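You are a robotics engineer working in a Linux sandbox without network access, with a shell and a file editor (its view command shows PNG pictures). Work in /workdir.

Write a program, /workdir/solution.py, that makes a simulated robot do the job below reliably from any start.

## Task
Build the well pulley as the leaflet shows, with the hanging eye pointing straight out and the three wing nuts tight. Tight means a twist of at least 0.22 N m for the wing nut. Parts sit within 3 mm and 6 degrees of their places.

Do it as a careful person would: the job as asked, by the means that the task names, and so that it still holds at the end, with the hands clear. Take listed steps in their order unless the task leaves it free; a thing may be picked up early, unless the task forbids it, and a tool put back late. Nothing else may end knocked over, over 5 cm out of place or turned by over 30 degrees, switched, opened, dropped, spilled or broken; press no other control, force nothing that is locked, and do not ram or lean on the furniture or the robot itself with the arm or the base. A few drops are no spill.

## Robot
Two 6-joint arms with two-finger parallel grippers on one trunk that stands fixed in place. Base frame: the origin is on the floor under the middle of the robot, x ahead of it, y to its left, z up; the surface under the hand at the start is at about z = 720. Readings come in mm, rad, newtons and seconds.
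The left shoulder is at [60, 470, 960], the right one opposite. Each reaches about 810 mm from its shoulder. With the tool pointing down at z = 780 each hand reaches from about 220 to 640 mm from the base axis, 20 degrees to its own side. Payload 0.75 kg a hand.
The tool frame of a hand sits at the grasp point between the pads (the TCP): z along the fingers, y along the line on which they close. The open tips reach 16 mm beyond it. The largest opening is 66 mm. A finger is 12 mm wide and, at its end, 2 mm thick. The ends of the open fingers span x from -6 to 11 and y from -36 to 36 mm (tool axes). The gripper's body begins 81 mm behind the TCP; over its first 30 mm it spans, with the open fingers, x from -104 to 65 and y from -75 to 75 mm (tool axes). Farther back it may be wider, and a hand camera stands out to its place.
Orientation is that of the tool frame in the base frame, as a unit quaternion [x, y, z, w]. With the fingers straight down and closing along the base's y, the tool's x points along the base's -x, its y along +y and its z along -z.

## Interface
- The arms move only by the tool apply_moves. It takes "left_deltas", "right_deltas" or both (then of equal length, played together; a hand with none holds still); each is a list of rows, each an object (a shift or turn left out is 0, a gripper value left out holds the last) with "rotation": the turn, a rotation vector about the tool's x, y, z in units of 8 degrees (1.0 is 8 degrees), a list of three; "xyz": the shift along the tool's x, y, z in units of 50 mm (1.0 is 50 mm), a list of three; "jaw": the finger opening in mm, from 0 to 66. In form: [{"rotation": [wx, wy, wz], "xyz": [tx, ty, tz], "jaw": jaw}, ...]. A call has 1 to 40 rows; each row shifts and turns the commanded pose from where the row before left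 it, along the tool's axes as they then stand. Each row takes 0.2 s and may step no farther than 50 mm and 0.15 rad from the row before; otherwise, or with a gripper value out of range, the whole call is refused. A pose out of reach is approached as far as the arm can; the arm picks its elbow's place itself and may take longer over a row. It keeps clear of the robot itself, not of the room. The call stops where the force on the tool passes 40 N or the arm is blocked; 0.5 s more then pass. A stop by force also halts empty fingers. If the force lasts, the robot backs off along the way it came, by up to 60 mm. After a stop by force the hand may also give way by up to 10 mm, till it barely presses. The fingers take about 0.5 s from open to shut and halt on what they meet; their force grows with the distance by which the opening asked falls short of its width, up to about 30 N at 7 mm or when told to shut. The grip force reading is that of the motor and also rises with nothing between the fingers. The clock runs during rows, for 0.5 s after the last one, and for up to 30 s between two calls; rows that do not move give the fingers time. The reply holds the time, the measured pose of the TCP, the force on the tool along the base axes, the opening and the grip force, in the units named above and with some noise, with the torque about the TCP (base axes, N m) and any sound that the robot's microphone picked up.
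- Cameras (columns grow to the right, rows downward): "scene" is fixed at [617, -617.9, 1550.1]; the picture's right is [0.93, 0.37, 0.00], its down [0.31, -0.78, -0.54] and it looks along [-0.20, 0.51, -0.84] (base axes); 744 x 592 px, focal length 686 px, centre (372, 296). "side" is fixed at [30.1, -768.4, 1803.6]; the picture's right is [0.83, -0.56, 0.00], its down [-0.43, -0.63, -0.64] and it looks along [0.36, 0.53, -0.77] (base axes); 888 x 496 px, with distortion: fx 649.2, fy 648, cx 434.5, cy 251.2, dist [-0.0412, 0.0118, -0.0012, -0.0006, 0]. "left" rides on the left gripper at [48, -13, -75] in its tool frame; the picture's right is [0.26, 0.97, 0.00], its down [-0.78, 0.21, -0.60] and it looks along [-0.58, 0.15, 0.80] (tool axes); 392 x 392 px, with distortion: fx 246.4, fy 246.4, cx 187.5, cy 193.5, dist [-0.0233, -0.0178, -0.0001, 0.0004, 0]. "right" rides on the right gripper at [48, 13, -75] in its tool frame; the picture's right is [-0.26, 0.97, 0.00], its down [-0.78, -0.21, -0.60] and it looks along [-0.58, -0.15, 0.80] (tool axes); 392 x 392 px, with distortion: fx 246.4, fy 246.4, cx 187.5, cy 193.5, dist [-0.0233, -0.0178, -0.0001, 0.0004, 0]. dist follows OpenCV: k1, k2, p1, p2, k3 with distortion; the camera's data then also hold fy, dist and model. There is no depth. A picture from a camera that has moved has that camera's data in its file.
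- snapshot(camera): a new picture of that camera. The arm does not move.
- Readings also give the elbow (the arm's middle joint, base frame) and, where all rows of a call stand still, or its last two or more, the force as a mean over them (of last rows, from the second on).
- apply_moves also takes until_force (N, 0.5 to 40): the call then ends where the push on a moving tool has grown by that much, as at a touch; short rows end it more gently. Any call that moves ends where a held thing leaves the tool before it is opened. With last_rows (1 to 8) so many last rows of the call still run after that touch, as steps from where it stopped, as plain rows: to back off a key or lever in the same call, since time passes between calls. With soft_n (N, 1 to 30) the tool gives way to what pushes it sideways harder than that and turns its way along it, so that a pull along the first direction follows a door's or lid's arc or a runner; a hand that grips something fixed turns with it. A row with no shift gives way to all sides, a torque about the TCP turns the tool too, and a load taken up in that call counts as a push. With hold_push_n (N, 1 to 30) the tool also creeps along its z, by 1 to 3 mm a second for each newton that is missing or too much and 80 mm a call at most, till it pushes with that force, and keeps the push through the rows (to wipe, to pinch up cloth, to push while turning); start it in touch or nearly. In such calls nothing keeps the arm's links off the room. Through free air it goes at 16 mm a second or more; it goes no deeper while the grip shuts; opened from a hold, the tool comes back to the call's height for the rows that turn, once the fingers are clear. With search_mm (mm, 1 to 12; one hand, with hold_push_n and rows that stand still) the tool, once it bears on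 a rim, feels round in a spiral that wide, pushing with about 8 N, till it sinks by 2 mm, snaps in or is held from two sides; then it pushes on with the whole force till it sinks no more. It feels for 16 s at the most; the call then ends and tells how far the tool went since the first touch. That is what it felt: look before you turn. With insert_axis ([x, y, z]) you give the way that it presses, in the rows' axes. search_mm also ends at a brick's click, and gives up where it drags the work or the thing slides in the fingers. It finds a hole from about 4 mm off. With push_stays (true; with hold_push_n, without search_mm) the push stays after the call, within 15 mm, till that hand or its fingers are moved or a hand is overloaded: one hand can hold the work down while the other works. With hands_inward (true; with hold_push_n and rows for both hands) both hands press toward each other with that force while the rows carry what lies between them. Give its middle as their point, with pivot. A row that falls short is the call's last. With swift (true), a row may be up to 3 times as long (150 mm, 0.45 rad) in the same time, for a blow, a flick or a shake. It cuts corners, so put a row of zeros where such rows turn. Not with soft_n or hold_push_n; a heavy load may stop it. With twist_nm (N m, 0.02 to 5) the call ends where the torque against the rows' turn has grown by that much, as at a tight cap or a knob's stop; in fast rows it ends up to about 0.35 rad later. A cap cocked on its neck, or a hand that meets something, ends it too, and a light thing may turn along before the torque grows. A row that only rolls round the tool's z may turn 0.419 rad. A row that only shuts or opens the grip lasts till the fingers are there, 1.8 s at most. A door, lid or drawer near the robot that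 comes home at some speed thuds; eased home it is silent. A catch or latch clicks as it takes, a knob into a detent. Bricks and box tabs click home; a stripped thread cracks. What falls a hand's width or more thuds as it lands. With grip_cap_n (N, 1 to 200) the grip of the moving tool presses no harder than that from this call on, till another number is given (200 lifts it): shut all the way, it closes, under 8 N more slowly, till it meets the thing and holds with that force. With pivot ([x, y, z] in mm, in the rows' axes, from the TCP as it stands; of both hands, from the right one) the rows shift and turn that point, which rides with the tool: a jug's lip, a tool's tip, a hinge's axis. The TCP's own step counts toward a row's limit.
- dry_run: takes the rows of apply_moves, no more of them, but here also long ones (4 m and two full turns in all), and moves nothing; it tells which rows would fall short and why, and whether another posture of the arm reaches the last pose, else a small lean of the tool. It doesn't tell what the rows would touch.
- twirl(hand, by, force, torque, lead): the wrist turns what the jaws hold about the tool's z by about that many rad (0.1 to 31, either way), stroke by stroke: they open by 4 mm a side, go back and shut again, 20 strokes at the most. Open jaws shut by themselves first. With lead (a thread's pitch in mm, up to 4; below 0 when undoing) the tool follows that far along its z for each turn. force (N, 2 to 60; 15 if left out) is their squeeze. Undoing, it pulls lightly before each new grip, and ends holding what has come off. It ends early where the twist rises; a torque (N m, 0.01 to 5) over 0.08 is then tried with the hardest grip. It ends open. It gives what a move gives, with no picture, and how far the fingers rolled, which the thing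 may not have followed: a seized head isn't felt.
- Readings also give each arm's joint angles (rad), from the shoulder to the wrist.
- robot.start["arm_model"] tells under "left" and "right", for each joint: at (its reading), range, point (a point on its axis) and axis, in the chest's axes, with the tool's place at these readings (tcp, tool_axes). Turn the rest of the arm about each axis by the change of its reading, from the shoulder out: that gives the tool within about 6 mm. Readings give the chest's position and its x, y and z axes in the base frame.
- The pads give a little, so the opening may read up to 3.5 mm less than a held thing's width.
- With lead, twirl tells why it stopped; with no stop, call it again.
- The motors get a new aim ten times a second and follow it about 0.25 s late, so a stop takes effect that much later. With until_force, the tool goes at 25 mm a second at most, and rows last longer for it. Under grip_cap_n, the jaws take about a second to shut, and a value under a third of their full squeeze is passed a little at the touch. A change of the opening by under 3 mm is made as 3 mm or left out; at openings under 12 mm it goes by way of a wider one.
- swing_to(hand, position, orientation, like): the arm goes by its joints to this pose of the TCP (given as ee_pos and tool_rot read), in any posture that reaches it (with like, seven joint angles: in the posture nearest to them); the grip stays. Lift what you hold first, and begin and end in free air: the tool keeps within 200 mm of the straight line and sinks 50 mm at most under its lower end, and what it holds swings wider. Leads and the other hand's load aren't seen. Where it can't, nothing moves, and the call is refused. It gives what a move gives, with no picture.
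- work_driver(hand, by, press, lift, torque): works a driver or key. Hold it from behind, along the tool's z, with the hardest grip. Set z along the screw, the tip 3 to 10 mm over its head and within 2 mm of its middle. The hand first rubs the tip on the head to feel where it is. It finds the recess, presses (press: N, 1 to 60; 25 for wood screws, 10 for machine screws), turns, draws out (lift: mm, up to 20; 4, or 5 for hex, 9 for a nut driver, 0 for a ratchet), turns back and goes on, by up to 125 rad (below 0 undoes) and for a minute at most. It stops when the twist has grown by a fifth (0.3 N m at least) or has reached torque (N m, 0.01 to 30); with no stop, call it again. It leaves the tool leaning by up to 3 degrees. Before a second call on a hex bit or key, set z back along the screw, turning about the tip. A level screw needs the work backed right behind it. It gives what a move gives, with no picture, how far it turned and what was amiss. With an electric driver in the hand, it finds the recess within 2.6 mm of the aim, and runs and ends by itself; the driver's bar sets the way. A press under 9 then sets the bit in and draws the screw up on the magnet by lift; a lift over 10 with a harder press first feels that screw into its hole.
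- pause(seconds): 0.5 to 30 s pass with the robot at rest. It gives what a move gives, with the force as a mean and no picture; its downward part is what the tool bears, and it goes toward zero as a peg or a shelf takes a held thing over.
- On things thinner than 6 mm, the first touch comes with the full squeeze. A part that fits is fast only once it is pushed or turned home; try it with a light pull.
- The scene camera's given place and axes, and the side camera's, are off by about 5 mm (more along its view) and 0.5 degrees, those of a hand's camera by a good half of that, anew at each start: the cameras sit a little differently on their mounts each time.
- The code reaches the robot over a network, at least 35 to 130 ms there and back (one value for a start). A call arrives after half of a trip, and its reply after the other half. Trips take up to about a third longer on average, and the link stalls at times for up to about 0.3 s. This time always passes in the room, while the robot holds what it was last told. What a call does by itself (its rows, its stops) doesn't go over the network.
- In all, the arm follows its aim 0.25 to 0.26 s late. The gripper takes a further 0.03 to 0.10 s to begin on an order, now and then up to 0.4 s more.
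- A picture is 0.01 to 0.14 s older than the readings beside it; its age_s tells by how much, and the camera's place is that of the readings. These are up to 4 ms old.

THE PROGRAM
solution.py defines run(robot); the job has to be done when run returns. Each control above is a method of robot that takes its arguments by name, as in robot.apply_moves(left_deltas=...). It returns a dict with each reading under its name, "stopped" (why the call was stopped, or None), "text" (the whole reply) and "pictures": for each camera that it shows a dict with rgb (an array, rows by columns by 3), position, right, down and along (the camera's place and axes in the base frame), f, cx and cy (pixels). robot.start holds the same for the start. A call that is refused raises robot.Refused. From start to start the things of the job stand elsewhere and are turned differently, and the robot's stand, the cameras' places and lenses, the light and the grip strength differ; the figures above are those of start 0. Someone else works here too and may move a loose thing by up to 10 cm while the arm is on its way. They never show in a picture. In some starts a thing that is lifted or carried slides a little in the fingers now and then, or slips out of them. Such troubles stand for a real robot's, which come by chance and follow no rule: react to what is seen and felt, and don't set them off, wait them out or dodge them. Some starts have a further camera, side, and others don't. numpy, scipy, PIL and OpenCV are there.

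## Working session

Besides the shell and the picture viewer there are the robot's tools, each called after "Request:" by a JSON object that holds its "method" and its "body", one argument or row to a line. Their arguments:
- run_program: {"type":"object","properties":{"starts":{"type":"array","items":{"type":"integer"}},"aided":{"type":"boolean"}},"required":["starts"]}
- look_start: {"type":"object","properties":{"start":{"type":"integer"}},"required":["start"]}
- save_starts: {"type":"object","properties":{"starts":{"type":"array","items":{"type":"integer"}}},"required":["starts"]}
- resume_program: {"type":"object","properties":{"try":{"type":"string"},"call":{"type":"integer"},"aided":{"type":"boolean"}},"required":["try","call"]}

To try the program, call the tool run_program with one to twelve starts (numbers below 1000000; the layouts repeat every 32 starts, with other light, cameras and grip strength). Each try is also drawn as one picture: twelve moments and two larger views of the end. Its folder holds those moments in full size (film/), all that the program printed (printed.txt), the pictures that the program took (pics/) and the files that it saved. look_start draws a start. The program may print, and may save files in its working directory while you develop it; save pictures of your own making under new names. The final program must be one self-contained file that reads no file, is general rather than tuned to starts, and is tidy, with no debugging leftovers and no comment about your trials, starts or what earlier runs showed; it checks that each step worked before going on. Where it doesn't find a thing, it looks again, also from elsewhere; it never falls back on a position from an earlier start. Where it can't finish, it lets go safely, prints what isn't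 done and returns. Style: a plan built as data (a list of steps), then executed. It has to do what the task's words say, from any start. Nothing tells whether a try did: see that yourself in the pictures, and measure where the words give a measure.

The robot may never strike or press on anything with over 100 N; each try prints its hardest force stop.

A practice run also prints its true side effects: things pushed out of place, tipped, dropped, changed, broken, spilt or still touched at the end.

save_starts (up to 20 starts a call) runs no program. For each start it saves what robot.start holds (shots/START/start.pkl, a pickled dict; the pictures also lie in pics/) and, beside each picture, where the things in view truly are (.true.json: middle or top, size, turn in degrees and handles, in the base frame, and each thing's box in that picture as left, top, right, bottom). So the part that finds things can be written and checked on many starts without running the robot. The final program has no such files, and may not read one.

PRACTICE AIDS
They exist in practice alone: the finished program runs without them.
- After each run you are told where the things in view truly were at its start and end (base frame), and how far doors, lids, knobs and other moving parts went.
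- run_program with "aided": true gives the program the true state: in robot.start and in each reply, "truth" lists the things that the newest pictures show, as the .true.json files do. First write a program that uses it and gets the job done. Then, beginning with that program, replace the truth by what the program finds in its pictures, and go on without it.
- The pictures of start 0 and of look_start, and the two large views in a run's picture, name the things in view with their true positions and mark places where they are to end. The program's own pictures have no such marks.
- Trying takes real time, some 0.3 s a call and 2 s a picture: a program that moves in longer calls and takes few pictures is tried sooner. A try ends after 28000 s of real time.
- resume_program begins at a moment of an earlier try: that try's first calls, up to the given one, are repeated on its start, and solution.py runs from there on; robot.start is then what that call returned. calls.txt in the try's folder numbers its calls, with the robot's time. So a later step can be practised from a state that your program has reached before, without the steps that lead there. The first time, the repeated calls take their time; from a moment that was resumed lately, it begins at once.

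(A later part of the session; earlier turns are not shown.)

```bash
cd /workdir; cat src/p4_motion.py src/p5_planning.py
```

```text
# -------------------------------------------------------------------------------------------------------- motion

class Trouble(Exception):
    """A step went wrong; the message says what was seen or felt."""


class Hand(Arm):
    """An arm with its command. Friction leaves each joint short of its aim, so the aim is made to lead it."""

    FRICTION = vec(0.14, 1.1, 0.45, 0.2, 0.2, 0.2) * DEG
    SCATTER = vec(0.03, 0.12, 0.08, 0.08, 0.06, 0.1) * DEG
    LEAST_STEP = vec(0.012, 0.05, 0.05, 0.04, 0.035, 0.1) * DEG

    def __init__(self, start, name):
        super().__init__(start, name)
        self.q = self.inverse(self.read(start))
        self.aim = self.q.copy()
        self.way = np.zeros(6)                              # the direction in which each joint was last sent
        self.drag = np.c_[np.zeros(6), self.FRICTION]       # for each joint: the lead's middle and its half width
        self.drag_cov = np.array([np.diag([(0.3 * DEG + 0.2 * f) ** 2, (0.2 * f) ** 2]) for f in self.FRICTION])
        self.width = self.gripped = start[f"{name}_grip_width"]
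        self.sent, self.travel = np.zeros(6, bool), 0.0     # the joints that the last move sent, and its length
        self.grip_force = start[f"{name}_finger_force"]
        self.force = vec(*start[f"{name}_ft_force"])
        self.torque = vec(*start[f"{name}_wrist_torque"])
        self.gains = np.ones(3)                             # these take the colour cast out of the camera's pictures

    @property
    def tool(self):
        return self.true(self.q)

    def lead(self, q, way):
        return self.drag[:, 0] + self.drag[:, 1] * way + vec(0, -0.8 * DEG * self.load(q)[0], 0, 0, 0, 0)

    def learn(self, sent, travel):
        """Learns the leads from where the joints that were sent have come to rest in free air."""
        misses = self.aim - self.q - self.lead(self.q, self.way)
        for j in np.flatnonzero(sent):
            cov, row = self.drag_cov[j], vec(1, self.way[j])
            cov[0, 0] += self.SCATTER[j] ** 2 * (0.7 + travel / 20)
            gain = cov @ row / (row @ cov @ row + self.SCATTER[j] ** 2)
            self.drag[j] += gain * np.clip(misses[j], -1.5 * DEG, 1.5 * DEG)
            cov -= np.outer(gain, row @ cov)
        self.drag[:, 1] = np.clip(self.drag[:, 1], 0.4 * self.FRICTION, 2 * self.FRICTION)

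    def aims_for(self, path):
        """The aims that make the joints follow a path, and which joints it moves."""
        aims, aim, here, sent = [], self.aim, self.q.copy(), np.zeros(6, bool)
        for q in path:
            moves = np.abs(q - here) > self.LEAST_STEP
            self.way[moves] = np.sign(q - here)[moves]
            here[moves] = q[moves]
            aim = np.where(moves, np.clip(q + self.lead(q, self.way), self.LOW - 0.04, self.HIGH + 0.025), aim)
            aims.append(aim)
            sent |= moves
        return aims, sent

    def rows_for(self, aims):
        """The rows that take the command through these aims; a step that is too long for a row is halved."""
        rows, aims = [], list(aims)
        while aims:
            change, step = np.abs(aims[0] - self.aim), self.forward(self.aim).inv() @ self.forward(aims[0])
            if change.max() > 0.41 or norm(step.p) > 46 or (change[:5].max() > 1e-9 and norm(rotvec(step.R)) > 0.145):
                aims.insert(0, (self.aim + aims[0]) / 2)
            else:
                rows.append({"xyz": (step.p / 50).round(6).tolist(), "rotation": (rotvec(step.R) / (8 * DEG)).round(6).tolist()})
                self.aim = aims.pop(0)
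        return rows

    def restart(self):
        """After a call that ended early, the command lies where the tool is."""
        self.aim, self.way = self.q.copy(), np.zeros(6)
        self.unsettle()

    def unsettle(self):
        """Has the leads learnt anew, as when the load has changed."""
        self.drag_cov[:, 0, 0] += (0.5 * self.FRICTION) ** 2

    def correction(self, goal, point, slack):
        """Joints that bring a point of the tool to its place at goal, sparing the stiff joints where they can.

        Slack is the error that matters little: sideways, in height and in angle. The place goes before the angle.
        """
        tool, twists = self.true(self.q, twists=True)
        jacobian = twists[:, :6].copy()
        jacobian[:3] -= skew(tool.R @ point) @ jacobian[3:]
        weights = 1 / np.repeat(slack, (2, 1, 3))
        turn = rotvec(goal.R @ tool.R.T)
        error = np.r_[goal.out(point) - tool.out(point), unit(turn) * min(norm(turn), 4 * DEG)] * weights
        jacobian *= weights[:, None]
        used = np.ones(6, bool)
        for _ in range(6):
            step = np.zeros(6)
            a = jacobian[:, used]
            step[used] = np.linalg.solve(a.T @ a + np.diag((6 * self.FRICTION[used] / DEG) ** 2), a.T @ error)
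            least = self.LEAST_STEP * np.where(step * self.way < 0, vec(1.5, 3, 3, 1.5, 1.5, 2), 1.01)
            barred = np.where(step > 0, self.q + step > self.HIGH, self.q + step < self.LOW)
            short = np.where(used, np.abs(step) / least * ~barred, np.inf)
            if short.min() >= 1:
                break
            used[short.argmin()] = False
        return self.q + step * used


class Rig:
    """The robot with its two hands and what is known of the room."""

    def __init__(self, robot, kinds):
        self.robot = robot
        self.hands = {name: Hand(robot.start, name) for name in ("left", "right")}
        self.left, self.right = self.hands.values()
        self.tracker = Tracker(self.hands, kinds)
        self.reply = robot.start

    def joints(self):
        return {name: hand.q for name, hand in self.hands.items()}

    def where(self, thing):
        return self.tracker.pose_of(thing, self.joints())

    def _note_joints(self, hand, q):
        before, after = hand.forward(hand.q), hand.forward(q)
        hand.q = q
        travel = norm(after.p - before.p) + 100 * norm(rotvec(after.R @ before.R.T))
        self.tracker.arm_moved(hand.name, travel)
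        return travel

    def note(self, reply):
        self.reply = reply
        for name, hand in self.hands.items():
            hand.width, hand.grip_force = reply[f"{name}_grip_width"], reply[f"{name}_finger_force"]
            hand.force, hand.torque = vec(*reply[f"{name}_ft_force"]), vec(*reply[f"{name}_wrist_torque"])
            hand.travel = self._note_joints(hand, hand.inverse(hand.read(reply)))

    def send(self, hand, rows, **options):
        for first in range(0, len(rows), 40):
            try:
                self.note(self.robot.apply_moves(**{f"{hand.name}_deltas": rows[first:first + 40]}, **options))
                why = self.reply["stopped"] or next((why for key, why in self.reply.items() if "out of reach" in key), None)
            except self.robot.Refused as refusal:
                why = refusal
            if why:
                hand.restart()
                # A stop sets the command to the measured pose; else a swing to that pose does.
                if why is not self.reply["stopped"]:
                    with suppress(self.robot.Refused):
                        self.robot.swing_to(hand=hand.name, position=self.reply[f"{hand.name}_ee_pos"],
                                            orientation=self.reply[f"{hand.name}_tool_rot"])
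                raise Trouble(f"the {hand.name} hand did not get there: {why}")

    def follow(self, hand, path, jaw=None, rest=1, free=True):
        """Takes the joints along a path, a row for each of its points. In free air the leads are learnt."""
        aims, hand.sent = hand.aims_for(path)
        rows = hand.rows_for(aims) + [{} for _ in range(rest)]
        if jaw is not None:
            rows[0]["jaw"] = float(jaw)
        self.send(hand, rows)
        if free:
            hand.learn(hand.sent, hand.travel)

    def straight(self, hand, goal, pace=20.0, **options):
        """Takes the tool in a straight line to a true pose, at about pace mm a row."""
        start = hand.tool
        length = norm(goal.p - start.p) + 200 * norm(rotvec(goal.R @ start.R.T))
        self.follow(hand, [hand.solve(start.toward(goal, share)) for share in eased(length / pace)], **options)

    def settle(self, hand, goal, point=Z * 14, within=(0.4, 1.0), tries=8, free=True):
        """Corrects the tool till a point of it is within so many mm of its place, sideways and in height."""
        for attempt in range(tries + 1):
            miss = hand.tool.out(point) - goal.out(point)
            turned = norm(rotvec(goal.R @ hand.tool.R.T))
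            if norm(miss[:2]) < within[0] and abs(miss[2]) < within[1] and turned < 2 * DEG:
                return True
            if attempt < tries:
                self.follow(hand, [hand.correction(goal, point, (within[0] / 2, within[1], 0.8 * DEG))], free=free)
        return False

    def relax(self, hand, back=0.7):
        """Takes the push out of an arm where it stands, and pulls back by a share of what its friction holds."""
        hand.way *= -back
        self.send(hand, hand.rows_for([hand.q + hand.lead(hand.q, hand.way)]))

    def set_jaw(self, hand, width, **options):
        self.send(hand, [{"jaw": float(width)}, {}], **options)

    def view(self, hand):
        picture = self.robot.snapshot(camera=hand.name)["pictures"][hand.name]
        self._note_joints(hand, hand.inverse(camera_pose(picture) @ hand.mount.inv()))
        view = View(hand.name, picture, self.joints(), {name: each.width for name, each in self.hands.items()}, hand.gains)
        self.tracker.mask_fingers(view)
        return view

    def look(self, hand, things=None):
        view = self.view(hand)
        self.tracker.update([view], things)
        return view


def eased(steps):
    """Shares of a way, from the first step to 1, with shorter steps at both ends."""
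    if steps < 2.5:
        return np.linspace(0, 1, int(steps) + 2)[1:]
    t = np.linspace(0, 1, int(steps * 1.3) + 3)[1:]
    return 0.4 * t + 0.6 * t * t * (3 - 2 * t)


# ------------------------------------------------------------------------------------------------------ planning

PAD = vec(3, 0, 11)     # the point of the tool at which things are held
TIP = vec(3, 0, 16)     # and that with which the shut fingers press
SPARE = 13.0            # how much wider than a thing the fingers are opened
SPINS = stack([flat(Z * 0, a) for a in np.arange(24) * 15 * DEG])


class Room:
    """What a hand has to keep clear of: the table and some (shape, pose) pairs; and poses that have served it ill."""

    def __init__(self, pairs, shunned=()):
        self.pairs, self.shunned = pairs, shunned
        self.cloud = np.vstack([Z * 0] + [pose.out(shape.cloud) for shape, pose in pairs])

    CELL, CORNER, CELLS = 2.0, vec(150, -850), (400, 850)

    def _cells(self, points):
        cells = np.rint((points[..., :2] - self.CORNER) / self.CELL).astype(int)
        return tuple(np.clip(cells[..., i], 0, self.CELLS[i] - 1) for i in (0, 1))

    @cached_property
    def relief(self):
        """The height of the room over a grid on the table."""
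        relief = np.full(self.CELLS, TABLE)
        for shape, pose in self.pairs:
            for solid, planes in zip(shape.solids, shape.planes_by_solid):
                window = tuple(slice(cells.min(), cells.max() + 1) for cells in self._cells(pose.out(solid)))
                places = np.moveaxis(np.mgrid[window], 0, -1) * self.CELL + self.CORNER - pose.p[:2]
                normals = planes[:, :3] @ pose.R.T
                upward = normals[:, 2] > 0
                limits = -(places @ normals[:, :2].T + planes[:, 3]) / (normals[:, 2] + np.where(upward, 1e-6, -1e-6))
                top, bottom = limits[..., upward].min(-1), limits[..., ~upward].max(-1)
                relief[window] = np.maximum(relief[window], np.where(top > bottom, top + pose.p[2], 0))
        return relief

    def height(self, points):
        return self.relief[self._cells(points)]

    def misgivings(self, tools):
        return sum(1.5 * np.exp(-((tools.p - pose.p) ** 2).sum(1) / 400 - ((tools.R - pose.R) ** 2).sum((1, 2)) / 0.3)
                   for pose in self.shunned)

    def rough_costs(self, hand, tools, grip, rise):
        """The costs of many poses of a hand that may stay a little higher; infinite also well inside the relief."""
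        misgivings, tools = self.misgivings(tools), tools.shifted(Z * rise)
        costs = pose_costs(hand, tools) + misgivings
        some = np.flatnonzero(np.isfinite(costs))
        fingers = [shape.cloud[::9] + Y * side * grip.openings[1] / 2 for side, shape in FINGERS.items()]
        for probes, least in ((np.vstack(fingers), -4), (BODY.cloud[::4], 3)):
            points = probes @ tools.R[some].transpose(0, 2, 1) + tools.p[some, None]
            fits = (points[..., 2] - self.height(points)).min(1, initial=np.inf) > least
            costs[some[~fits]], some = np.inf, some[fits]
        return costs

    def gap(self, shape, pose, far=30.0):
        """The least distance of a shape from the room, up to far."""
        points, centre = pose.out(shape.cloud), pose.out(shape.centre)
        gap = min(far, points[:, 2].min() - TABLE)
        for other, where in self.pairs:
            near = norm(points - where.out(other.centre), axis=1) < other.radius + gap
            if near.any():
                gap = min(gap, other.distance(where.into(points[near])).min())
        near = (((self.cloud - centre) ** 2).sum(1) < (shape.radius + gap) ** 2) & (self.cloud[:, 2] > points[:, 2].min() - gap)
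        return min(gap, shape.distance(pose.into(self.cloud[near])).min()) if near.any() else gap

    def finger_gap(self, tool, *openings, far=8.0):
        return min(self.gap(shape, tool.shifted(tool.R[:, 1] * side * opening / 2), far)
                   for side, shape in FINGERS.items() for opening in openings)

    def crowding(self, tool, openings):
        """How little room the hand has at a pose: zero for plenty, infinite where it would touch."""
        body = self.gap(BODY, tool, 20)
        if body < 3.5 or self.finger_gap(tool.shifted(Z * 1.5), *openings) < 1:
            return np.inf
        return (20 - body) / 16 + (6 - self.finger_gap(tool.shifted(Z * 5), *openings, far=6)) / 4


@dataclass
class Grip:
    """A way to hold a thing: the tool's pose in the thing's axes, and the width between the fingers."""
    tool: Pose
    width: float
    cost: float = 0.0
    leeway: float = 3.0     # how much higher it still holds

    @property
    def openings(self):
        return self.width, min(self.width + SPARE, 66)


def grips_at(kind, height, width, reach, azimuths=(0,), cost=0.0, leeway=3.0):
    """Grips across a thing's axis, swung about the closing line by up to reach degrees from straight above."""
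    own = Room([(SHAPES[kind], flat(Z * 1000))])
    turns = [hand_axes((azimuth + 90) * DEG, swing_by * DEG) for azimuth in azimuths for swing_by in range(-reach, reach + 1, 6)]
    grips = [Grip(Pose(Z * height - R @ PAD, R), width, cost, leeway) for R in turns]
    return [grip for grip in grips if own.finger_gap(grip.tool.shifted(Z * 1000), width + 4, far=1) > 0.3]


def grips_by_ends(length, azimuths=(0,), sides=(1,), cost=1.0):
    """Grips along a thing's axis."""
    turns = [rot(Z * azimuth * DEG) @ np.array([side * X, side * Z, -Y]).T for azimuth in azimuths for side in sides]
    return [Grip(Pose(Z * length / 2 - R @ PAD, R), length, cost) for R in turns]


def likes(kind):
    """The motions that leave a thing of this kind looking as it did."""
    flip = Pose(Z * SHAPES[kind].corners[:, 2].max(), rot(X * np.pi))
    spins = SPINS[::{"eye": 24, "studded strap": 24, "nut": 12, "drilled strap": 12, "wheel": 6}.get(kind, 1)]
    if kind in ("nut", "studded strap"):
        return spins
    flipped = flip @ spins
    return Pose(np.vstack([spins.p, flipped.p]), np.vstack([spins.R, flipped.R]))


ROUND_ABOUT = range(0, 360, 30)
GRIPS = {
    "studded strap": grips_at("studded strap", 38, 8, 42, ROUND_ABOUT),
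    "drilled strap": grips_at("drilled strap", 2.5, 44, 48, (90,)),
    "washer": grips_at("washer", 2.5, 28, 48),
    "bush": grips_at("bush", 19.5, 16, 90) + grips_by_ends(27),
    "sleeve": grips_at("sleeve", 27, 16, 90) + grips_at("sleeve", 17.5, 16, 90, cost=1.0) + grips_by_ends(35),
    "wheel": grips_at("wheel", 23, 30, 42, range(0, 90, 15)),
    "eye": grips_at("eye", 28.5, 21, 60, ROUND_ABOUT),
    "nut": (grips_at("nut", 14, 39, 180, leeway=4.5) + grips_at("nut", 10, 39, 150, cost=2.0)
            + grips_at("nut", 7, 15, 48, (90,), cost=1.5) + grips_by_ends(9.5, range(-24, 25, 12), (1, -1), 2.0)),
}


@dataclass
class Reach:
    """A pose of a thing that a hand can serve: which one of those offered, how far above it, and the cost."""
    cost: float
    index: int
    rise: float


def cheapest(costs, judge, limit=np.inf, patience=25):
    """The best of some candidates with these least costs; judge(index) gives the further cost and the rise."""
    best = None
    for index in np.argsort(costs)[:patience]:
        if not costs[index] < limit:
            break
        further, rise = judge(index)
        if costs[index] + further < limit:
            best = Reach(costs[index] + further, index, rise)
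            limit = best.cost - 0.05
    return best


def pose_costs(hand, tools):
    """The cost of each pose, as far as the arm alone tells it; the closing line should lie level."""
    lean = np.abs(tools.R[:, 2, 1])
    return (np.maximum(hand.strain(tools), hand.strain(tools.shifted(Z * 25)))
            + np.where((lean < 0.65) & (tools.axis[:, 2] < -0.45), (lean / 0.3) ** 2, np.inf))


def least_tilts(hand, points):
    """How far the fingers have to point away from the shoulder for their tips to reach each point."""
    tilts, length = np.arange(0, 61, 1) * DEG, hand.palm + 16
    offsets = (points - hand.shoulder)[..., None, :]
    wrists = np.hypot(norm(offsets[..., :2], axis=-1) - length * np.sin(tilts), offsets[..., 2] + length * np.cos(tilts))
    reach = np.abs(hand.upper + hand.fore * np.exp(1j * np.maximum(0.66 - 0.55 * tilts, 0.46)))
    return tilts[np.minimum((np.minimum.accumulate(wrists - reach, -1) > 0).sum(-1), len(tilts) - 1)]


def upright_tool(hand, place, yaw, point, roll):
    """The most upright pose with a point of the tool at a place and its x along yaw or against it.

    Of the two, it is the one at which the wrist is nearer to a roll.
    """
    lean = rot(cross(level(heading(place - hand.shoulder)), Z) * least_tilts(hand, place))
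    tools = [Pose(place - R @ point, R) for R in (lean @ hand_axes(yaw), lean @ hand_axes(yaw + np.pi))]
    return min(tools, key=lambda tool: abs(hand.solve(tool)[5] - roll))


def plan_taking(hand, room, grip, poses, limit=np.inf):
    """At which of a thing's like poses a grip takes it best. Close over a surface, the fingers stay a little higher."""
    tools = poses @ grip.tool

    def judge(index):
        rise = np.clip(0.3 - room.finger_gap(tools[index], *grip.openings, far=1), 0, grip.leeway)
        return rise / 4 + room.crowding(tools[index].shifted(Z * rise), grip.openings), rise

    return cheapest(room.rough_costs(hand, tools, grip, 2), judge, limit)


@dataclass
class Goals:
    """Poses in which a thing may be left, with their costs, and how far above them it may be let go."""
    poses: Pose
    costs: np.ndarray
    fall: float = 0.0


def plan_leaving(hand, room, grip, goals, limit=np.inf):
    """In which of the goals a grip leaves a thing best, and how far above it the fingers have to open."""
    tools = goals.poses @ grip.tool

    def judge(index):
        rises = np.r_[0:min(goals.fall, 5):1.5, 6:goals.fall:4, goals.fall]
        best = room.crowding(tools[index].shifted(Z * goals.fall), grip.openings) + goals.fall / 20, goals.fall
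        for rise in rises[:-1]:
            tool = tools[index].shifted(Z * rise)
            if np.isfinite(best[0]) and rise / 20 < best[0] and np.isfinite(hand.strain(tool)):
                best = min(best, (room.crowding(tool, grip.openings) + rise / 20, rise))
        return best

    return cheapest(room.rough_costs(hand, tools, grip, goals.fall) + goals.costs, judge, limit)


@dataclass
class Transfer:
    """How a hand can take a thing to one of some goals; its grip holds for the thing's pose as it is tracked."""
    cost: float
    hand: Hand
    like: Pose
    grip: Grip
    rise: float


def plan_transfer(hands, room, kind, pose, goals, limit):
    """The best way to take a thing from a pose to a goal with one grip, or None."""
    alike = likes(kind)
    poses = pose @ alike
    options = [(grip.cost + pose_costs(hand, poses @ grip.tool).min(), hand, grip) for hand in hands for grip in GRIPS[kind]]
    best = None
    for least, hand, grip in sorted(options, key=lambda option: option[0]):
        if least >= limit:
            break
        least_leave = (pose_costs(hand, goals.poses.shifted(Z * goals.fall) @ grip.tool) + goals.costs).min(initial=np.inf)
        take = least + least_leave < limit and plan_taking(hand, room, grip, poses, limit - grip.cost - least_leave)
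        leave = take and plan_leaving(hand, room, grip, goals, limit - grip.cost - take.cost)
        if leave:
            best = Transfer(grip.cost + take.cost + leave.cost, hand, alike[take.index], grip, take.rise)
            limit = best.cost - 0.05
    return best


def onward_costs(hands, room, kind, poses, goals):
    """For many poses of a thing that lies on its side, about what it costs at least to take it on from there to some goals."""
    alike, costs = likes(kind), np.full(len(poses.p), np.inf)
    alike = alike[np.abs(alike.R[:, 0, 0]) > 0.99]
    for hand in hands:
        for grip in GRIPS[kind]:
            leave = grip.cost + (room.rough_costs(hand, goals.poses @ grip.tool, grip, goals.fall) + goals.costs).min(initial=np.inf)
            for like in alike if np.isfinite(leave) else ():
                some = np.flatnonzero(costs > leave)
                costs[some] = np.minimum(costs[some], leave + room.rough_costs(hand, poses[some] @ like @ grip.tool, grip, 2))
    return costs


def free_spots(room, grounds, radius):
    """Points with level, free ground about them, on some grounds that are given by a top corner and a pose."""
    around = np.array([Z * 0] + [level(a) * r for r in np.arange(radius + 6, 0, -4) for a in np.arange(0, 6.28, 4 / r)])
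    under = np.array([level(a) * 17 for a in np.arange(8) * np.pi / 4])
    spots = []
    for (x, y, z), pose in grounds:
        for spot in pose.out(np.array([(a, b, z) for a in np.arange(20 - x, x, 20) for b in np.arange(20 - y, y, 20)])):
            if room.height(spot + around).max() < spot[2] + 1.5 and room.height(spot + under).min() > spot[2] - 1.5:
                spots.append(spot)
    return np.array(spots).reshape(-1, 3)


def goals_at(spots, kind, tilts):
    """The poses of a thing on spots, turned any way and tilted about its x; tilts maps degrees to costs."""
    shape = SHAPES[kind]
    R = np.vstack([SPINS.R @ rot(X * tilt * DEG) for tilt in tilts])
    offsets = -R @ shape.centre - np.outer((R[:, 2] @ (shape.corners - shape.centre).T).min(1), Z)
    poses = Pose((spots[:, None] + offsets).reshape(-1, 3), np.tile(R, (len(spots), 1, 1)))
    return Goals(poses, np.tile(np.repeat(vec(*tilts.values()), len(SPINS.p)), len(spots)), 1.5)


OUTLOOKS = np.array([hand_axes(yaw * DEG, tilt * DEG) for yaw in range(0, 360, 20) for tilt in (-30, -15, 0, 15)])


def plan_look(hands, room, point, distance, sights):
    """A hand and a pose from which it sees a point, as far as can be from some earlier lines of sight."""
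    def option(hand):
        sight = OUTLOOKS @ hand.mount.R @ unit(vec(0, -0.2, 1))
        tools = Pose(point - sight * distance - OUTLOOKS @ hand.mount.p, OUTLOOKS)
        alike = sum(np.exp(-((sight - earlier) ** 2).sum(1) / 0.25) for earlier in sights)
        effort = np.abs((hand.inverse(tools) - hand.q) * vec(1, 1, 1, 0.3, 0.3, 0.15)).max(1)

        def judge(index):
            eye, tool = point - sight[index] * distance, tools[index]
            blocked = sum(shape.hides(pose.into(point[None]), pose.into(eye), 4)[0] for shape, pose in room.pairs)
            cramped = room.gap(BODY, tool) < 20 or room.finger_gap(tool, 66, far=20) < 15
            return np.inf if cramped else 3.0 * blocked, 0

        reach = cheapest(hand.strain(tools) + room.misgivings(tools) + 3 * alike + 0.5 * effort, judge, patience=60)
        return (reach.cost, hand, tools[reach.index], sight[reach.index]) if reach else (np.inf, None, None, None)

    return min(map(option, hands), key=lambda found: found[0])[1:]


def plan_way(hand, room, goal, load=None, clearance=22, pace=26):
    """A path of the joints to goal that arches over the room. The load is the held (shape, pose in the tool)."""
    def gap(q):
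        tool = hand.true(q)
        gaps = [room.gap(BODY, tool), room.finger_gap(tool, hand.width, far=30)]
        return min(gaps + [room.gap(load[0], tool @ load[1])] if load else gaps)

    def path(arch, shares):
        height = np.clip(np.minimum(shares, 1 - shares) / 0.25, 0, 1) * (arch > 0)
        along = shares if arch == 0 else np.clip((shares - 0.1) / 0.8, 0, 1)
        return hand.q + np.outer(along, goal - hand.q) - np.outer(np.sin(height * np.pi / 2), vec(0, arch, 0, 0, 0, 0))

    length = np.abs((goal - hand.q) * vec(550, 550, 450, 220, 220, 190)).max()
    ends, best = (gap(hand.q), gap(goal)), None
    for arch in (0, 0.03, 0.07, 0.15, 0.25, 0.4, 0.6):
        steps = (length + 1100 * arch) / pace
        shares = np.linspace(0, 1, int(steps * 1.3) + 3)[1:-1]
        from_ends = steps * pace / 3 * np.c_[shares, 1 - shares]
        needed = np.minimum(clearance, (np.array(ends) - 2 + from_ends / 2).min(1))
        lack = max(need - gap(q) for need, q in zip(needed, path(arch, shares)))
        if best is None or lack < best[0] - 2:
            best = lack, path(arch, eased(steps))
        if lack <= 0:
            break
    if best[0] > 16:
        raise Trouble(f"the {hand.name} hand finds no free way")
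    return best[1]
```

```bash
cd /workdir; cat src/p8_handling.py
```

```text
# ------------------------------------------------------------------------------------------------------ handling

SLIDE = vec(3, 0.3, 3, 0.03, 0.25, 0.05)     # how far a held thing may have slid in the fingers
SHOVE = vec(1, 1, 0, 0, 0, 0.014)            # a small push of a thing over the table
ASTRAY = vec(2, 2, 2, 0.1, 0.1, 0.1)         # the doubt about a thing that has yet to be looked for


class Handler(Scout):
    """Takes things and sets them down."""

    def lower(self, hand, goal, point, step=2.0, slack=(0.25, 1.0, 0.8 * DEG)):
        """Lowers a point of the tool to its place at goal, till it is there, bears on something or goes astray.

        Returns how far above its place the point has stayed.
        """
        def height():
            return (hand.tool.out(point) - goal.out(point))[2]

        def stray():
            return vec(norm((hand.tool.out(point) - goal.out(point))[:2]), norm(rotvec(goal.R @ hand.tool.R.T)))

        forces, push, allowed = [], 0.0, stray() + (5, 6 * DEG)
        for _ in range(80):
            before = height()
            if before < 0.6 or np.any(stray() > allowed):
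                break
            wanted = min(step, before) + push
            self.follow(hand, [hand.correction(goal.shifted(Z * (before - wanted)), point, slack)], free=False)
            moved = before - height()
            if moved > 0.4 * min(step, before):
                forces.append(hand.force[2])
                if not push:
                    hand.learn(hand.sent, moved)
                push = 0.5 * push if moved < step else 0.0
            elif push > 12 or (push > 1 and hand.force[2] > max(np.median(forces or [4]), 2) + 4):
                break
            else:
                push += 1.6
        return height()

    def reach_for(self, hand, thing, tool, opening, depth, sink=0.0):
        """Brings the open fingers from above to a pose that tool() gives anew after each picture of a thing.

        Depth is how far the thing stands up between the fingers; they may sink a little more to meet the ground.
        """
        def above(height):
            goal = tool()
            return goal.shifted(unit(Z - goal.R[:, 1] * goal.R[2, 1]) * height)

        def watch():
            watched = thing.holder or thing
            if self.refit([self.view(hand)], watched, np.outer((0, 2, 5), SHOVE)) < watched.least_support + 0.03:
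                self.shunned.append(tool())
                raise Trouble(f"the {thing.kind} is not where it was seen")

        self.travel(hand, above(max(depth, 10) + 22), opening)
        watch()
        self.straight(hand, above(depth + 5), 8)
        watch()
        self.settle(hand, above(depth + 4), PAD, (0.8, 2), 3)
        if self.lower(hand, above(0), PAD, 3.0) > 3:
            self.shunned.append(tool())
            raise Trouble(f"the fingers met something on their way to the {thing.kind}")
        self.settle(hand, above(0), PAD, (0.9, 1.2), 3, free=False)
        if sink:
            self.lower(hand, above(-sink), PAD, 1.5)
        if hand.force[2] > 3:
            self.relax(hand)
        self.look(hand)

    def jostle(self, point):
        """Allows for the board at a point to have slid under the fingers, with what lies on it."""
        def over(board, place):
            return board.shape.distance(board.pose.into(vec(*place[:2], TABLE + 4)[None]))[0] < 15

        for board in (self.parts_board, self.wheel_board):
            if over(board, point):
                self.tracker.doubt(board, 1.5 * SHOVE, [thing for thing in self.tracker.known() if thing.kind in LOOKS
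                                                        and thing.holder is None and over(board, thing.pose.p)])

    def take(self, thing, plan, lift=45):
        hand, grip = plan.hand, plan.grip
        thing.pose = thing.origin = thing.pose @ plan.like

        def tool():
            return (thing.pose @ grip.tool).shifted(Z * plan.rise)

        depth = thing.pose.out(thing.shape.corners)[:, 2].max() - tool().out(Z * 16)[2]
        self.reach_for(hand, thing, tool, grip.openings[1], depth, min(plan.rise, 1.2))
        self.set_jaw(hand, 0)
        self.jostle(thing.pose.p)
        if abs(hand.width + 1 - grip.width) > 3.5:
            self.shunned.append(tool())
            width = hand.width
            self.set_jaw(hand, grip.openings[1])
            raise Trouble(f"the fingers shut to {width} mm on the {thing.kind}")
        held = hand.tool.inv() @ thing.pose
        middle = held.out(grip.tool.out(PAD))
        held = held.turned(swing(held.R @ grip.tool.R[:, 1], Y), middle).shifted(-Y * middle[1])
        self.tracker.put(thing, held, (0.7, 0.4, 0.7, 0.015, 0.04, 0.015), hand)
        hand.gripped = hand.width
        hand.unsettle()
        self.rise(hand, lift)
        self.check_hold(hand, thing)

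    def still_holds(self, hand):
        return hand.width > max(hand.gripped - 5, 2)

    def check_hold(self, hand, thing):
        """Looks at a held thing, which may have slid in the fingers or out of them."""
        if not self.still_holds(hand):
            raise Trouble(f"the {thing.kind} has slipped out of the fingers")
        self.tracker.doubt(thing, (0.3, 0.05, 0.3, 0.003, 0.015, 0.003))
        if thing is not self.base:
            self.tracker.doubt(self.base, 0.4 * SHOVE)
        view = self.view(hand)
        if self.refit([view], thing, np.outer((0, 1, 2.5), SLIDE), 0.8) < thing.least_support + 0.03:
            raise Trouble(f"the {thing.kind} has turned in the fingers")
        return view

    def held_grip(self, hand, thing):
        return Grip(thing.pose.inv(), hand.gripped + 1)

    def let_go(self, hand, thing):
        self.tracker.put(thing, self.where(thing), (1.5, 1.5, 1, 0.02, 0.02, 0.03))
        self.set_jaw(hand, min(hand.gripped + 1 + SPARE, 66))
        self.jostle(thing.pose.p)
        hand.unsettle()

    def set_down(self, hand, thing, goals, lift=40):
        leave = plan_leaving(hand, self.room(), self.held_grip(hand, thing), goals)
        if leave is None:
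            raise Trouble(f"the hand finds no place for the {thing.kind} as it holds it")

        def tool(height):
            return goals.poses[leave.index].shifted(Z * height) @ thing.pose.inv()

        self.travel(hand, tool(lift))
        self.check_hold(hand, thing)
        self.straight(hand, tool(8), 6)
        self.settle(hand, tool(7), thing.pose.out(thing.shape.centre), (2, 2), 2)
        self.lower(hand, tool(-2), thing.pose.out(thing.shape.centre))
        self.relax(hand)
        self.let_go(hand, thing)
        self.rise(hand, 45)

    def nudge(self, thing):
        """Moves a thing that no grip can take toward free and level ground. The fingertips push it, or drag it by its top."""
        room, points, centre = self.room(thing), thing.pose.out(thing.shape.cloud), thing.pose.out(thing.shape.centre)
        about = np.array([way * r for way in SPINS.R[:, 0] for r in (0.5 * thing.shape.radius, thing.shape.radius + 10)])
        hand, top = self.nearer_hand(centre), points[np.argmax(points[:, 2] - 0.5 * norm((points - centre)[:, :2], axis=1))]
        strokes = [(np.inf, hand.tool, Z)]
        for way in SPINS.R[:, 0]:
            blocked = -min(room.gap(thing.shape, thing.pose.shifted(way * far + Z * 2), 0) for far in (8, 16, 24))
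            cost = 2 * blocked + np.abs(room.height(centre + 25 * way + about) - points[:, 2].min()).mean() / 2
            starts = [(cost + 4, top, 25 * way - 2 * Z)]
            for aside in (0, -5, 5, -9, 9):
                line = centre + aside * cross(Z, way)
                met = points[np.abs((points - line) @ cross(Z, way)) < 5]
                behind = line - way * (((line - met) @ way).max(initial=0) + 9)
                behind[2] = room.height(behind + np.outer(range(-6, 44, 3), way)).max() + 1.5
                if behind[2] < met[:, 2].max(initial=0) - 2:
                    starts.append((cost + abs(aside) / 6, behind, 36 * way))
            for R in OUTLOOKS[np.abs(OUTLOOKS[:, :, 1] @ way) < 0.3] if blocked < 2 else ():
                strokes += [(price, Pose(start - R @ TIP, R), shift) for price, start, shift in starts]
        costs, tools, shifts = zip(*strokes)
        costs = vec(*costs) + 2 * room.misgivings(stack(tools)) + np.max(
            [room.rough_costs(hand, stack(tools).shifted(np.array(shifts) * share), Grip(None, 4 - SPARE), 0) for share in (0, 1)], 0)
        reach = cheapest(costs, lambda index: (max(room.crowding(tools[index].shifted(shifts[index] * share + Z * 2), [4])
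                                                   for share in (0, 0.5, 1)), 0), patience=200)
        if reach:
            touch, shift = thing.pose.inv() @ tools[reach.index], shifts[reach.index]
            self.shunned.append(tools[reach.index])
            self.reach_for(hand, thing, lambda: thing.pose @ touch, 4, 3 + top[2] - tools[reach.index].out(TIP)[2], 1.0)
            if shift[2] < 0:
                self.lower(hand, hand.tool.shifted(-Z * 5), PAD, 1.5)
            self.straight(hand, hand.tool.shifted(shift), 4, free=False)
            self.jostle(centre)
            self.tracker.put(thing, thing.pose.shifted(20 * unit(shift * (1, 1, 0))), ASTRAY)
            self.rise(hand, 45)

    def nearer_hand(self, point):
        return min(self.hands.values(), key=lambda hand: norm(point - hand.shoulder))

    def plan(self, thing, goals, limit=12.0):
        return plan_transfer(self.hands.values(), self.room(thing), thing.kind, thing.pose, goals, limit)

    def spots_for(self, thing):
        """Some free places on the boards, on the mat unless the thing is as dark, and on the table in front of the mat."""
        grounds = [self.mat] * (not thing.dark) + [self.parts_board, self.wheel_board]
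        grounds = [(ground.shape.solids[0].max(0), ground.pose) for ground in grounds]
        grounds.append(((115, 40, 0), self.mat.pose @ flat((0, -130, 0))))
        spots = free_spots(self.room(thing), grounds, max(thing.shape.radius, 24))
        if thing is not self.base and len(spots):
            spots = spots[self.base.shape.distance(self.base.pose.into(spots)) > 55]
        return spots[::1 + len(spots) // 45]

    def put_away(self, hand, thing):
        """Sets a held thing down on a free place, or else where it came from."""
        tilts = {0: 0, 88: 1.5, 117: 2} if thing.kind == "nut" else {0: 0, 90: 0} if thing.shape.radius < 30 else {0: 0}
        back = Goals(thing.origin @ likes(thing.kind), np.zeros(len(likes(thing.kind).p)), 6)
        for goals in (goals_at(self.spots_for(thing), thing.kind, tilts), back):
            if plan_leaving(hand, self.room(), self.held_grip(hand, thing), goals):
                return self.set_down(hand, thing, goals)
        place = thing.origin.out(thing.shape.centre) - self.where(thing).out(thing.shape.centre)
        goal = hand.tool.shifted(place)
        self.travel(hand, goal.shifted(Z * 45))
        self.lower(hand, goal, PAD, 3.0)
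        self.let_go(hand, thing)

    def free(self, hand):
        """Brings a hand into free air, empty."""
        thing = self.held(hand)
        if thing and not self.still_holds(hand):
            self.lose(thing)
        if not self.held(hand) and hand.grip_force > 5:
            self.set_jaw(hand, min(hand.width + SPARE, 66))
        if hand.tool.p[2] < TABLE + 100 and self.held(hand) is not self.base:
            self.rise(hand, max(TABLE + 110 - hand.tool.p[2], 30))
        if self.held(hand):
            self.put_away(hand, thing)

    def recover(self):
        """Frees both hands; one that helps waits till the other one is out of its way."""
        try:
            if self.helper:
                self.free(self.other(self.helper))
                self.park(self.other(self.helper))
        finally:
            self.helper = None
        for hand in self.hands.values():
            self.free(hand)

    def give_up_holds(self):
        """Lowers what the hands still hold on to whatever is under it, and lets it go."""
        for hand in self.hands.values():
            thing = self.held(hand)
            if thing:
                with suppress(Trouble):
                    self.lower(hand, hand.tool.shifted(Z * (TABLE - hand.tool.p[2])), PAD, 4.0)
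                self.let_go(hand, thing)
                self.rise(hand, 45)
```

```bash
cd /workdir; cat src/p9a_building.py
```

```text
# ------------------------------------------------------------------------------------------------------ building

@dataclass(frozen=True)
class Seat:
    """Where a part belongs, in the studded strap's axes: along it, and over its foot."""
    kind: str
    along: float
    height: float

    def pose(self, height=None, yaw=0.0):
        return flat((self.along, 0, self.height if height is None else height), yaw)

    @property
    def reached(self):
        """The height to which the part slips by itself; a nut stops where its thread bears."""
        return STUD_TOP - 4 if self.kind == "nut" else self.height


LOW_WASHER, BUSH, WHEEL, HIGH_WASHER = Seat("washer", 0, 4), Seat("bush", 0, 8), Seat("wheel", 0, 8), Seat("washer", 0, 35)
SLEEVE, EYE, TOP_STRAP = Seat("sleeve", -PITCH, 4), Seat("eye", PITCH, 4), Seat("drilled strap", 0, 39)
NUTS = EYE_NUT, WHEEL_NUT, SLEEVE_NUT = [Seat("nut", along, 43) for along in (PITCH, 0, -PITCH)]
SLANTS = {"nut": (12, 24, 30), "bush": (8,), "sleeve": (8,)}     # degrees from which a part that can lie rights itself
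SEATED = vec(0.4, 0.4, 0.4, 0.01, 0.01, 0.03)     # the doubt about a part on a stud
HOPS = [level(2.4 * i) * radius for i, radius in enumerate((0, 0, 0.7, 0.7, 0.7, 1.3, 1.3, 1.3, 1.3, 2, 2, 2, 2))]


def stands(thing):
    return (thing.pose.axis[2] if thing.kind == "nut" else abs(thing.pose.axis[2])) > 0.8


class Stacker(Handler):
    """Puts the parts on the studs."""

    def __init__(self, robot):
        super().__init__(robot)
        self.seated = {}

    def stud(self, seat, height=STUD_TOP):
        return self.base.pose.out(seat.pose(height).p)

    # The studded strap

    def building_costs(self, poses):
        """How awkward it is to build with the studded strap at each of some poses; infinite where it has no room."""
        studs = np.array([seat.pose(STUD_TOP).p for seat in NUTS]) @ poses.R.transpose(0, 2, 1) + poses.p[:, None]
        left, right = (least_tilts(hand, studs) / DEG for hand in self.hands.values())
        pulley = np.vstack([self.base.shape.cloud[::5]] + [seat.pose().out(SHAPES[seat.kind].cloud[::5]) for seat in (WHEEL, EYE)])
        points = pulley @ poses.R.transpose(0, 2, 1) + poses.p[:, None]
        free = np.all([(points[..., 2] - self.room(self.base).height(points + level(a) * 8)).min(1) > -1.5
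                       for a in np.arange(4) * np.pi / 2], 0)
        turned = np.abs(np.arctan2(poses.R[:, 0, 0], -poses.R[:, 1, 0])) / DEG
        # The right hand brings the small parts; the left one has to bring the large ones to the middle.
        bringing = 0.3 * right.max(1) + 0.2 * left[:, 1] + 2 * np.maximum(left[:, 1] - 30, 0)
        return np.where(free, np.minimum(left, right).max(1) + bringing + 0.1 * turned, np.inf)

    def lay_out(self):
        """Sees that the studded strap lies flat on the mat, where both hands reach its studs."""
        places = [flat((x, y, 5), turn * DEG) for x in range(-48, 49, 8) for y in range(-58, 11, 17) for turn in range(-18, 19, 6)]
        places = stack([place for place in places if np.all(np.abs(place.out(np.outer((-PITCH, PITCH), X))[:, :2]) < (125, 60))])
        for _ in range(3):
            self.locate(self.base)
            poses = self.mat.pose @ places
            costs = self.building_costs(poses)
            if self.on_mat(self.base.pose) and self.building_costs(self.base.pose[None])[0] <= costs.min() + 8:
                return
            goals = Goals(poses, (costs - costs.min()) / 4, 1.5)
            plan = self.plan(self.base, goals)
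            if plan is None:
                raise Trouble("no grip takes the studded strap to the mat")
            self.take(self.base, plan, 12)
            self.set_down(plan.hand, self.base, goals, 12)
        raise Trouble("the studded strap does not stay where it is laid")

    # Bringing a part to its stud

    def seat_goals(self, seat):
        spins = {"eye": SPINS[:1], "drilled strap": SPINS[::12]}.get(seat.kind, SPINS)
        fall = {"washer": 8, "bush": 32, "sleeve": 34, "nut": 0}.get(seat.kind, 3)
        poses = self.base.pose @ seat.pose(seat.reached) @ spins
        return Goals(poses, np.zeros(len(spins.p)), fall)

    def rearrange(self, thing, seat, lying):
        """Moves a part to a free place from which it is easier to fit, upright if one grip can do that well.

        False if no grip moves it.
        """
        hands, spots = self.hands.values(), self.spots_for(thing)
        reach = np.min([least_tilts(hand, spots) ** 2 + (least_tilts(hand, self.stud(seat)) / 0.7) ** 4 for hand in hands], 0)
        # A part that is let go at a slant rights itself.
        slants = {0: 0} | {sign * tilt: tilt / 20 for tilt in SLANTS.get(thing.kind, ()) for sign in (1, -1)}
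        upright = goals_at(spots, thing.kind, slants)
        upright.costs += np.repeat(2 * reach, len(slants) * len(SPINS.p))
        goals, plan = upright, self.plan(thing, upright, 16.0)
        if lying and (plan is None or plan.cost > 5):
            turned = goals_at(spots, thing.kind, {117: 2.0, 88: 2.5} if thing.kind == "nut" else {90: 2.0})
            turned.costs += onward_costs(hands, self.room(thing), thing.kind, turned.poses, upright)
            better = self.plan(thing, turned, plan.cost if plan else 22.0)
            goals, plan = (turned, better) if better else (goals, plan)
        if plan:
            self.take(thing, plan)
            self.set_down(plan.hand, thing, goals)
        return plan is not None

    def choose(self, seat):
        """The loose part to fit next. One that is close to the pulley may be in the way, and comes first."""
        def rank(thing):
            place, tilt, near = (thing.lost_at, np.pi, 90) if thing.pose is None else (thing.pose.p, thing.pose.tilt, 45)
            in_the_way = self.base.shape.distance(self.base.pose.into(place[None]))[0] < near
            return thing.tries + (-2.5 if in_the_way else tilt / 4)

        thing = min((thing for thing in self.all(seat.kind) if thing.holder is None), key=rank)
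        thing.tries += 1
        return thing

    def fetch(self, thing, seat):
        """Takes a loose part so that it can go on to its stud; returns the hand."""
        for moves in range(4):
            lying = thing.kind in SLANTS and not stands(thing)
            plan = self.plan(thing, self.seat_goals(seat), 2.5 + moves if lying else 7 + 5 * moves)
            if plan or moves == 3 or not self.rearrange(thing, seat, lying):
                break
            self.locate(thing)
        plan = plan or self.plan(thing, self.seat_goals(seat), 16.0)
        if plan is None:
            self.nudge(thing)
            raise Trouble(f"no grip takes the {thing.kind} to its stud")
        self.take(thing, plan)
        return plan.hand

    def put_on(self, hand, thing, seat):
        """Lowers a held part over its stud, and lets it go at its seat or as near to it as the hand can come."""
        leave = plan_leaving(hand, self.room(), self.held_grip(hand, thing), self.seat_goals(seat))
        if leave is None:
            raise Trouble(f"the hand cannot bring the {thing.kind} to its stud as it holds it")

        def tool(height):
            goal = self.seat_goals(seat).poses[leave.index]
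            return Pose(self.stud(seat, height), goal.R) @ thing.pose.inv()

        def foot():
            return self.base.pose.into(self.where(thing).p) - X * seat.along

        def watch():
            view = self.check_hold(hand, thing)
            if self.support(self.base) < 0.33 and self.refit([view], self.base, np.outer((2, 5), SHOVE)) < 0.4:
                raise Trouble("the studded strap is not where it was seen")

        def enter(gate, hops):
            for aside in hops:
                watch()
                self.settle(hand, tool(gate + 2.5).shifted(aside), thing.pose.p, (0.55, 1.2), 7)
                short = self.lower(hand, tool(gate - 6).shifted(aside), thing.pose.p, 2.5, slack)
                watch()
                if foot()[2] < gate - 2.4 and norm(foot()[:2]) < 4:
                    return True
                if short > 3 and seat is not TOP_STRAP and norm(foot()[:2]) < 4:
                    self.tracker.touch(thing, self.base, self.joints(), gate - 0.2)
                self.rise(hand, 3.5 + max(gate + 2.5 - foot()[2], 2))
            return False

        def slide(height):
            """Lowers the part along the stud, which guides it; the hand turns no more."""
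            self.lower(hand, hand.tool.shifted(self.stud(seat, height) - self.where(thing).p), thing.pose.p, 3.5, slack)

        slack = (0.25, 1.0, (0.3 if seat is TOP_STRAP else 0.8) * DEG)
        self.travel(hand, tool(STUD_TOP + 22))
        watch()
        self.straight(hand, tool(STUD_TOP + 8), 6)
        if not enter(STUD_TOP, HOPS):
            raise Trouble(f"the {thing.kind} does not go on to its stud")
        if seat is WHEEL:
            slide(HIGH_WASHER.height + 5)
            enter(HIGH_WASHER.height, HOPS[1:5])
        # A part that has swivelled in the fingers would jam on the stud, but slides down once it is let go.
        if seat.kind != "nut" and (self.where(thing).tilt < 7 * DEG or thing.shape.radius > 30):
            slide(seat.height + leave.rise)
        height = foot()[2]
        if seat is TOP_STRAP:
            self.shake(hand)
        self.let_go(hand, thing)
        self.expect_on(thing, seat)
        self.rise(hand, STUD_TOP + 28 - height)

    def shake(self, hand):
        """Shakes the drilled strap between loose fingers, so that it drops off the shoulders under the threads."""
        star = np.repeat([sign * level(angle)[:2] for angle in vec(0, 90, 45, 135) * DEG for sign in (1, -1)] + [(0, 0)], 3, 0)
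        self.relax(hand, 0)
        self.set_jaw(hand, 48)
        self.send(hand, hand.rows_for([hand.aim + vec(0.65 * u, 0, 0, 0, 1.5 * v, 0) * DEG for u, v in star]))
        self.tracker.doubt(self.base, 2 * SHOVE)

    def expect_on(self, thing, seat):
        self.tracker.put(thing, seat.pose(seat.reached, (self.base.pose.inv() @ self.where(thing)).yaw), SEATED, self.base)
        self.seated[seat] = thing

    # Checking and correcting what is on the studs

    def look_again(self):
        """Makes sure where the studded strap is, with what is on it."""
        if self.base.pose is not None:
            views = self.look_at([self.base.pose.p + Z * 25] * 2, 210, self.base)
            if self.refit(views, self.base, np.outer((2, 6, 12), SHOVE), 0.7) > 0.5:
                return
        if WHEEL in self.seated:
            self.find_by_wheel()
        elif self.mat.pose is not None:
            self.locate(self.base)

    def find_by_wheel(self):
        """Finds the studded strap under the wheel, and how it is turned about that."""
        last = self.base.pose
        views = self.look_over(last.p, self.base)
        wheel = self.search(views, last.p - 130, last.p + 130, 1.5, self.base).sightings("wheel", 3, [5 + WHEEL.height])[0]
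        place = np.r_[wheel.pose.out(SHAPES["wheel"].centre)[:2], last.p[2]]
        scenes = [(view, [(SHAPES["wheel"], wheel.pose)]) for view in views]
        pose = max((flat(place, last.yaw + turn * DEG) for turn in range(-70, 71, 2)),
                   key=lambda each: edge_share(scenes, self.base.shape, each))
        self.tracker.put(self.base, pose, (1, 1, 1, 0.01, 0.01, 0.02), seen_by=views[-1])
        if self.refit(views[-2:], self.base, np.outer((1, 4), SHOVE), 0.7) < 0.5:
            self.base.pose = last
            raise Trouble("the pulley is nowhere to be seen")

    def measure(self, seat, hand=None):
        """Finds how high on its stud a part is and how it is turned, in a picture from a hand or in two new ones.

        False if the pictures do not show it there.
        """
        def evidence(height, yaw):
            return edge_share(scenes, thing.shape, self.base.pose @ seat.pose(height, yaw))

        thing = self.seated[seat]
        self.tracker.doubt(self.base, 1.5 * SHOVE)
        point = self.where(thing).out(thing.shape.centre)
        views = [self.look(hand, self.others(thing))] if hand else self.look_at([point] * 2, 130 + thing.shape.radius, thing)
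        scenes = [(view, self.tracker.hiders(view, thing)) for view in views]
        height = expected = float(np.clip(thing.pose.p[2], seat.height, seat.reached))
        covered = TOP_STRAP in self.seated and seat.height < TOP_STRAP.height
        heights = [seat.height] if covered else [expected, *np.arange(seat.height, STUD_TOP + 1.5)]
        yaw, turns = thing.pose.yaw, {"eye": range(-90, 91, 2), "wheel": range(-45, 45, 4), "nut": range(-90, 90, 5)}.get(seat.kind)
        for _ in range(2 if turns else 1):
            yaw += DEG * max(turns or [0], key=lambda turn: evidence(height, yaw + turn * DEG) * (1 + 0.2 / (1 + (turn / 12) ** 2)))
            height = max(heights, key=lambda each: evidence(each, yaw) * (1.25 if each == expected else 1))
        self.tracker.put(thing, seat.pose(height, yaw), SEATED, self.base)
        self.tracker.update(views, [thing])
        return thing.support > 0.36

    def press_home(self, seat):
        """Presses a part down its stud with the fingertips."""
        thing, hand = self.seated[seat], self.nearer_hand(self.stud(seat))
        length = thing.shape.corners[:, 2].max()
        top = max(thing.pose.p[2] + length, STUD_TOP) + 12
        tool = upright_tool(hand, self.stud(seat, top), self.base.pose.yaw, TIP, 0)
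        self.travel(hand, tool, 22 if seat is WHEEL else 11)
        self.look(hand)
        for aside in HOPS[1:5]:
            goal = Pose(self.stud(seat, seat.height + length - 1) + aside - tool.R @ TIP, tool.R)
            if self.lower(hand, goal, Z * 16, 3.0) < 2.5:
                break
        self.rise(hand, top + 15 - seat.height - length)

    def foot_on_stud(self, thing, seat):
        """The height of the foot of a part that has been found on its stud; None if it is elsewhere."""
        half = thing.shape.corners[:, 2].max() / 2
        x, y, z = self.base.pose.into(thing.pose.out(Z * half))
        return z - half if stands(thing) and np.hypot(x - seat.along, y) < 3 and z - half < STUD_TOP - 2 else None

    def bring(self, thing, seat):
        """Takes a part to its stud and lets it go there; returns the hand."""
        hand = self.fetch(thing, seat)
        try:
            self.put_on(hand, thing, seat)
        except Trouble:
            # A part that has slipped right over its stud is first looked for there.
            if not self.still_holds(hand) and norm((self.where(thing).p - self.stud(seat))[:2]) < 5:
                self.tracker.put(thing, self.base.pose @ seat.pose(seat.reached), ASTRAY)
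            raise
        return hand

    def fit(self, seat):
        """Puts a part on its stud, and sees that it has gone down to its seat."""
        hand, highest = None, seat.reached + 2.2
        if seat not in self.seated:
            thing = self.choose(seat)
            self.locate(thing)
            foot = self.foot_on_stud(thing, seat)
            if foot is None:
                hand = self.bring(thing, seat)
            else:
                self.expect_on(thing, seat)
                if foot < highest:
                    return
        thing = self.seated[seat]
        if hand and self.measure(seat, hand) and thing.pose.p[2] < highest:
            return
        for _ in range(3):
            if not self.measure(seat):
                break
            if thing.pose.p[2] < highest:
                return
            self.press_home(seat)
        del self.seated[seat]
        self.tracker.put(thing, self.where(thing), ASTRAY)
        raise Trouble(f"the {thing.kind} is not seen on its seat")

    def bed_strap(self):
        """Sees that both ends of the drilled strap have come right down, and shakes it again till they have."""
        strap = self.seated[TOP_STRAP]
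        for shakes in range(4):
            views = self.look_at([self.stud(TOP_STRAP, 40)] * 2, 180, strap)
            self.tracker.doubt(strap, (0.7, 0.7, 1.5, 0.01, 0.012, 0.01))
            self.tracker.update(views)
            if strap.pose.out(np.outer((-PITCH, PITCH), X))[:, 2].max() < TOP_STRAP.height + 1.5 + 0.25 * shakes:
                return
            hand = self.nearer_hand(self.stud(TOP_STRAP))
            self.reach_for(hand, strap, lambda: upright_tool(hand, self.stud(TOP_STRAP, 42), self.base.pose.yaw, PAD, 0), 60, 20)
            self.shake(hand)
            self.set_jaw(hand, 60)
            self.rise(hand, 45)
        raise Trouble("the drilled strap stays on the shoulders of the studs")

    def aim_eye(self, within):
        """Turns the eye straight out to within some degrees, by closing the fingers on its ring where that should be."""
        eye = self.seated[EYE]
        for pinches in range(12):
            if not self.measure(EYE):
                raise Trouble("the eye is not seen on its seat")
            if abs(eye.pose.yaw) < min(within + 1.2 * pinches, 4.5) * DEG:
                return
            yaw = eye.pose.yaw - np.clip(eye.pose.yaw, -9 * DEG, 9 * DEG)
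            hand = self.nearer_hand(self.stud(EYE))

            def tool():
                ring = self.base.pose @ EYE.pose(yaw=yaw)
                return upright_tool(hand, ring.out(vec(EYE_REACH, 0, 17.5)), ring.yaw, PAD, 0)

            self.reach_for(hand, eye, tool, 66, 30)
            self.set_jaw(hand, 41)
            self.set_jaw(hand, 60)
            self.rise(hand, 50)
            eye.pose = EYE.pose(eye.pose.p[2], yaw)
        raise Trouble("the eye does not stay straight")
```

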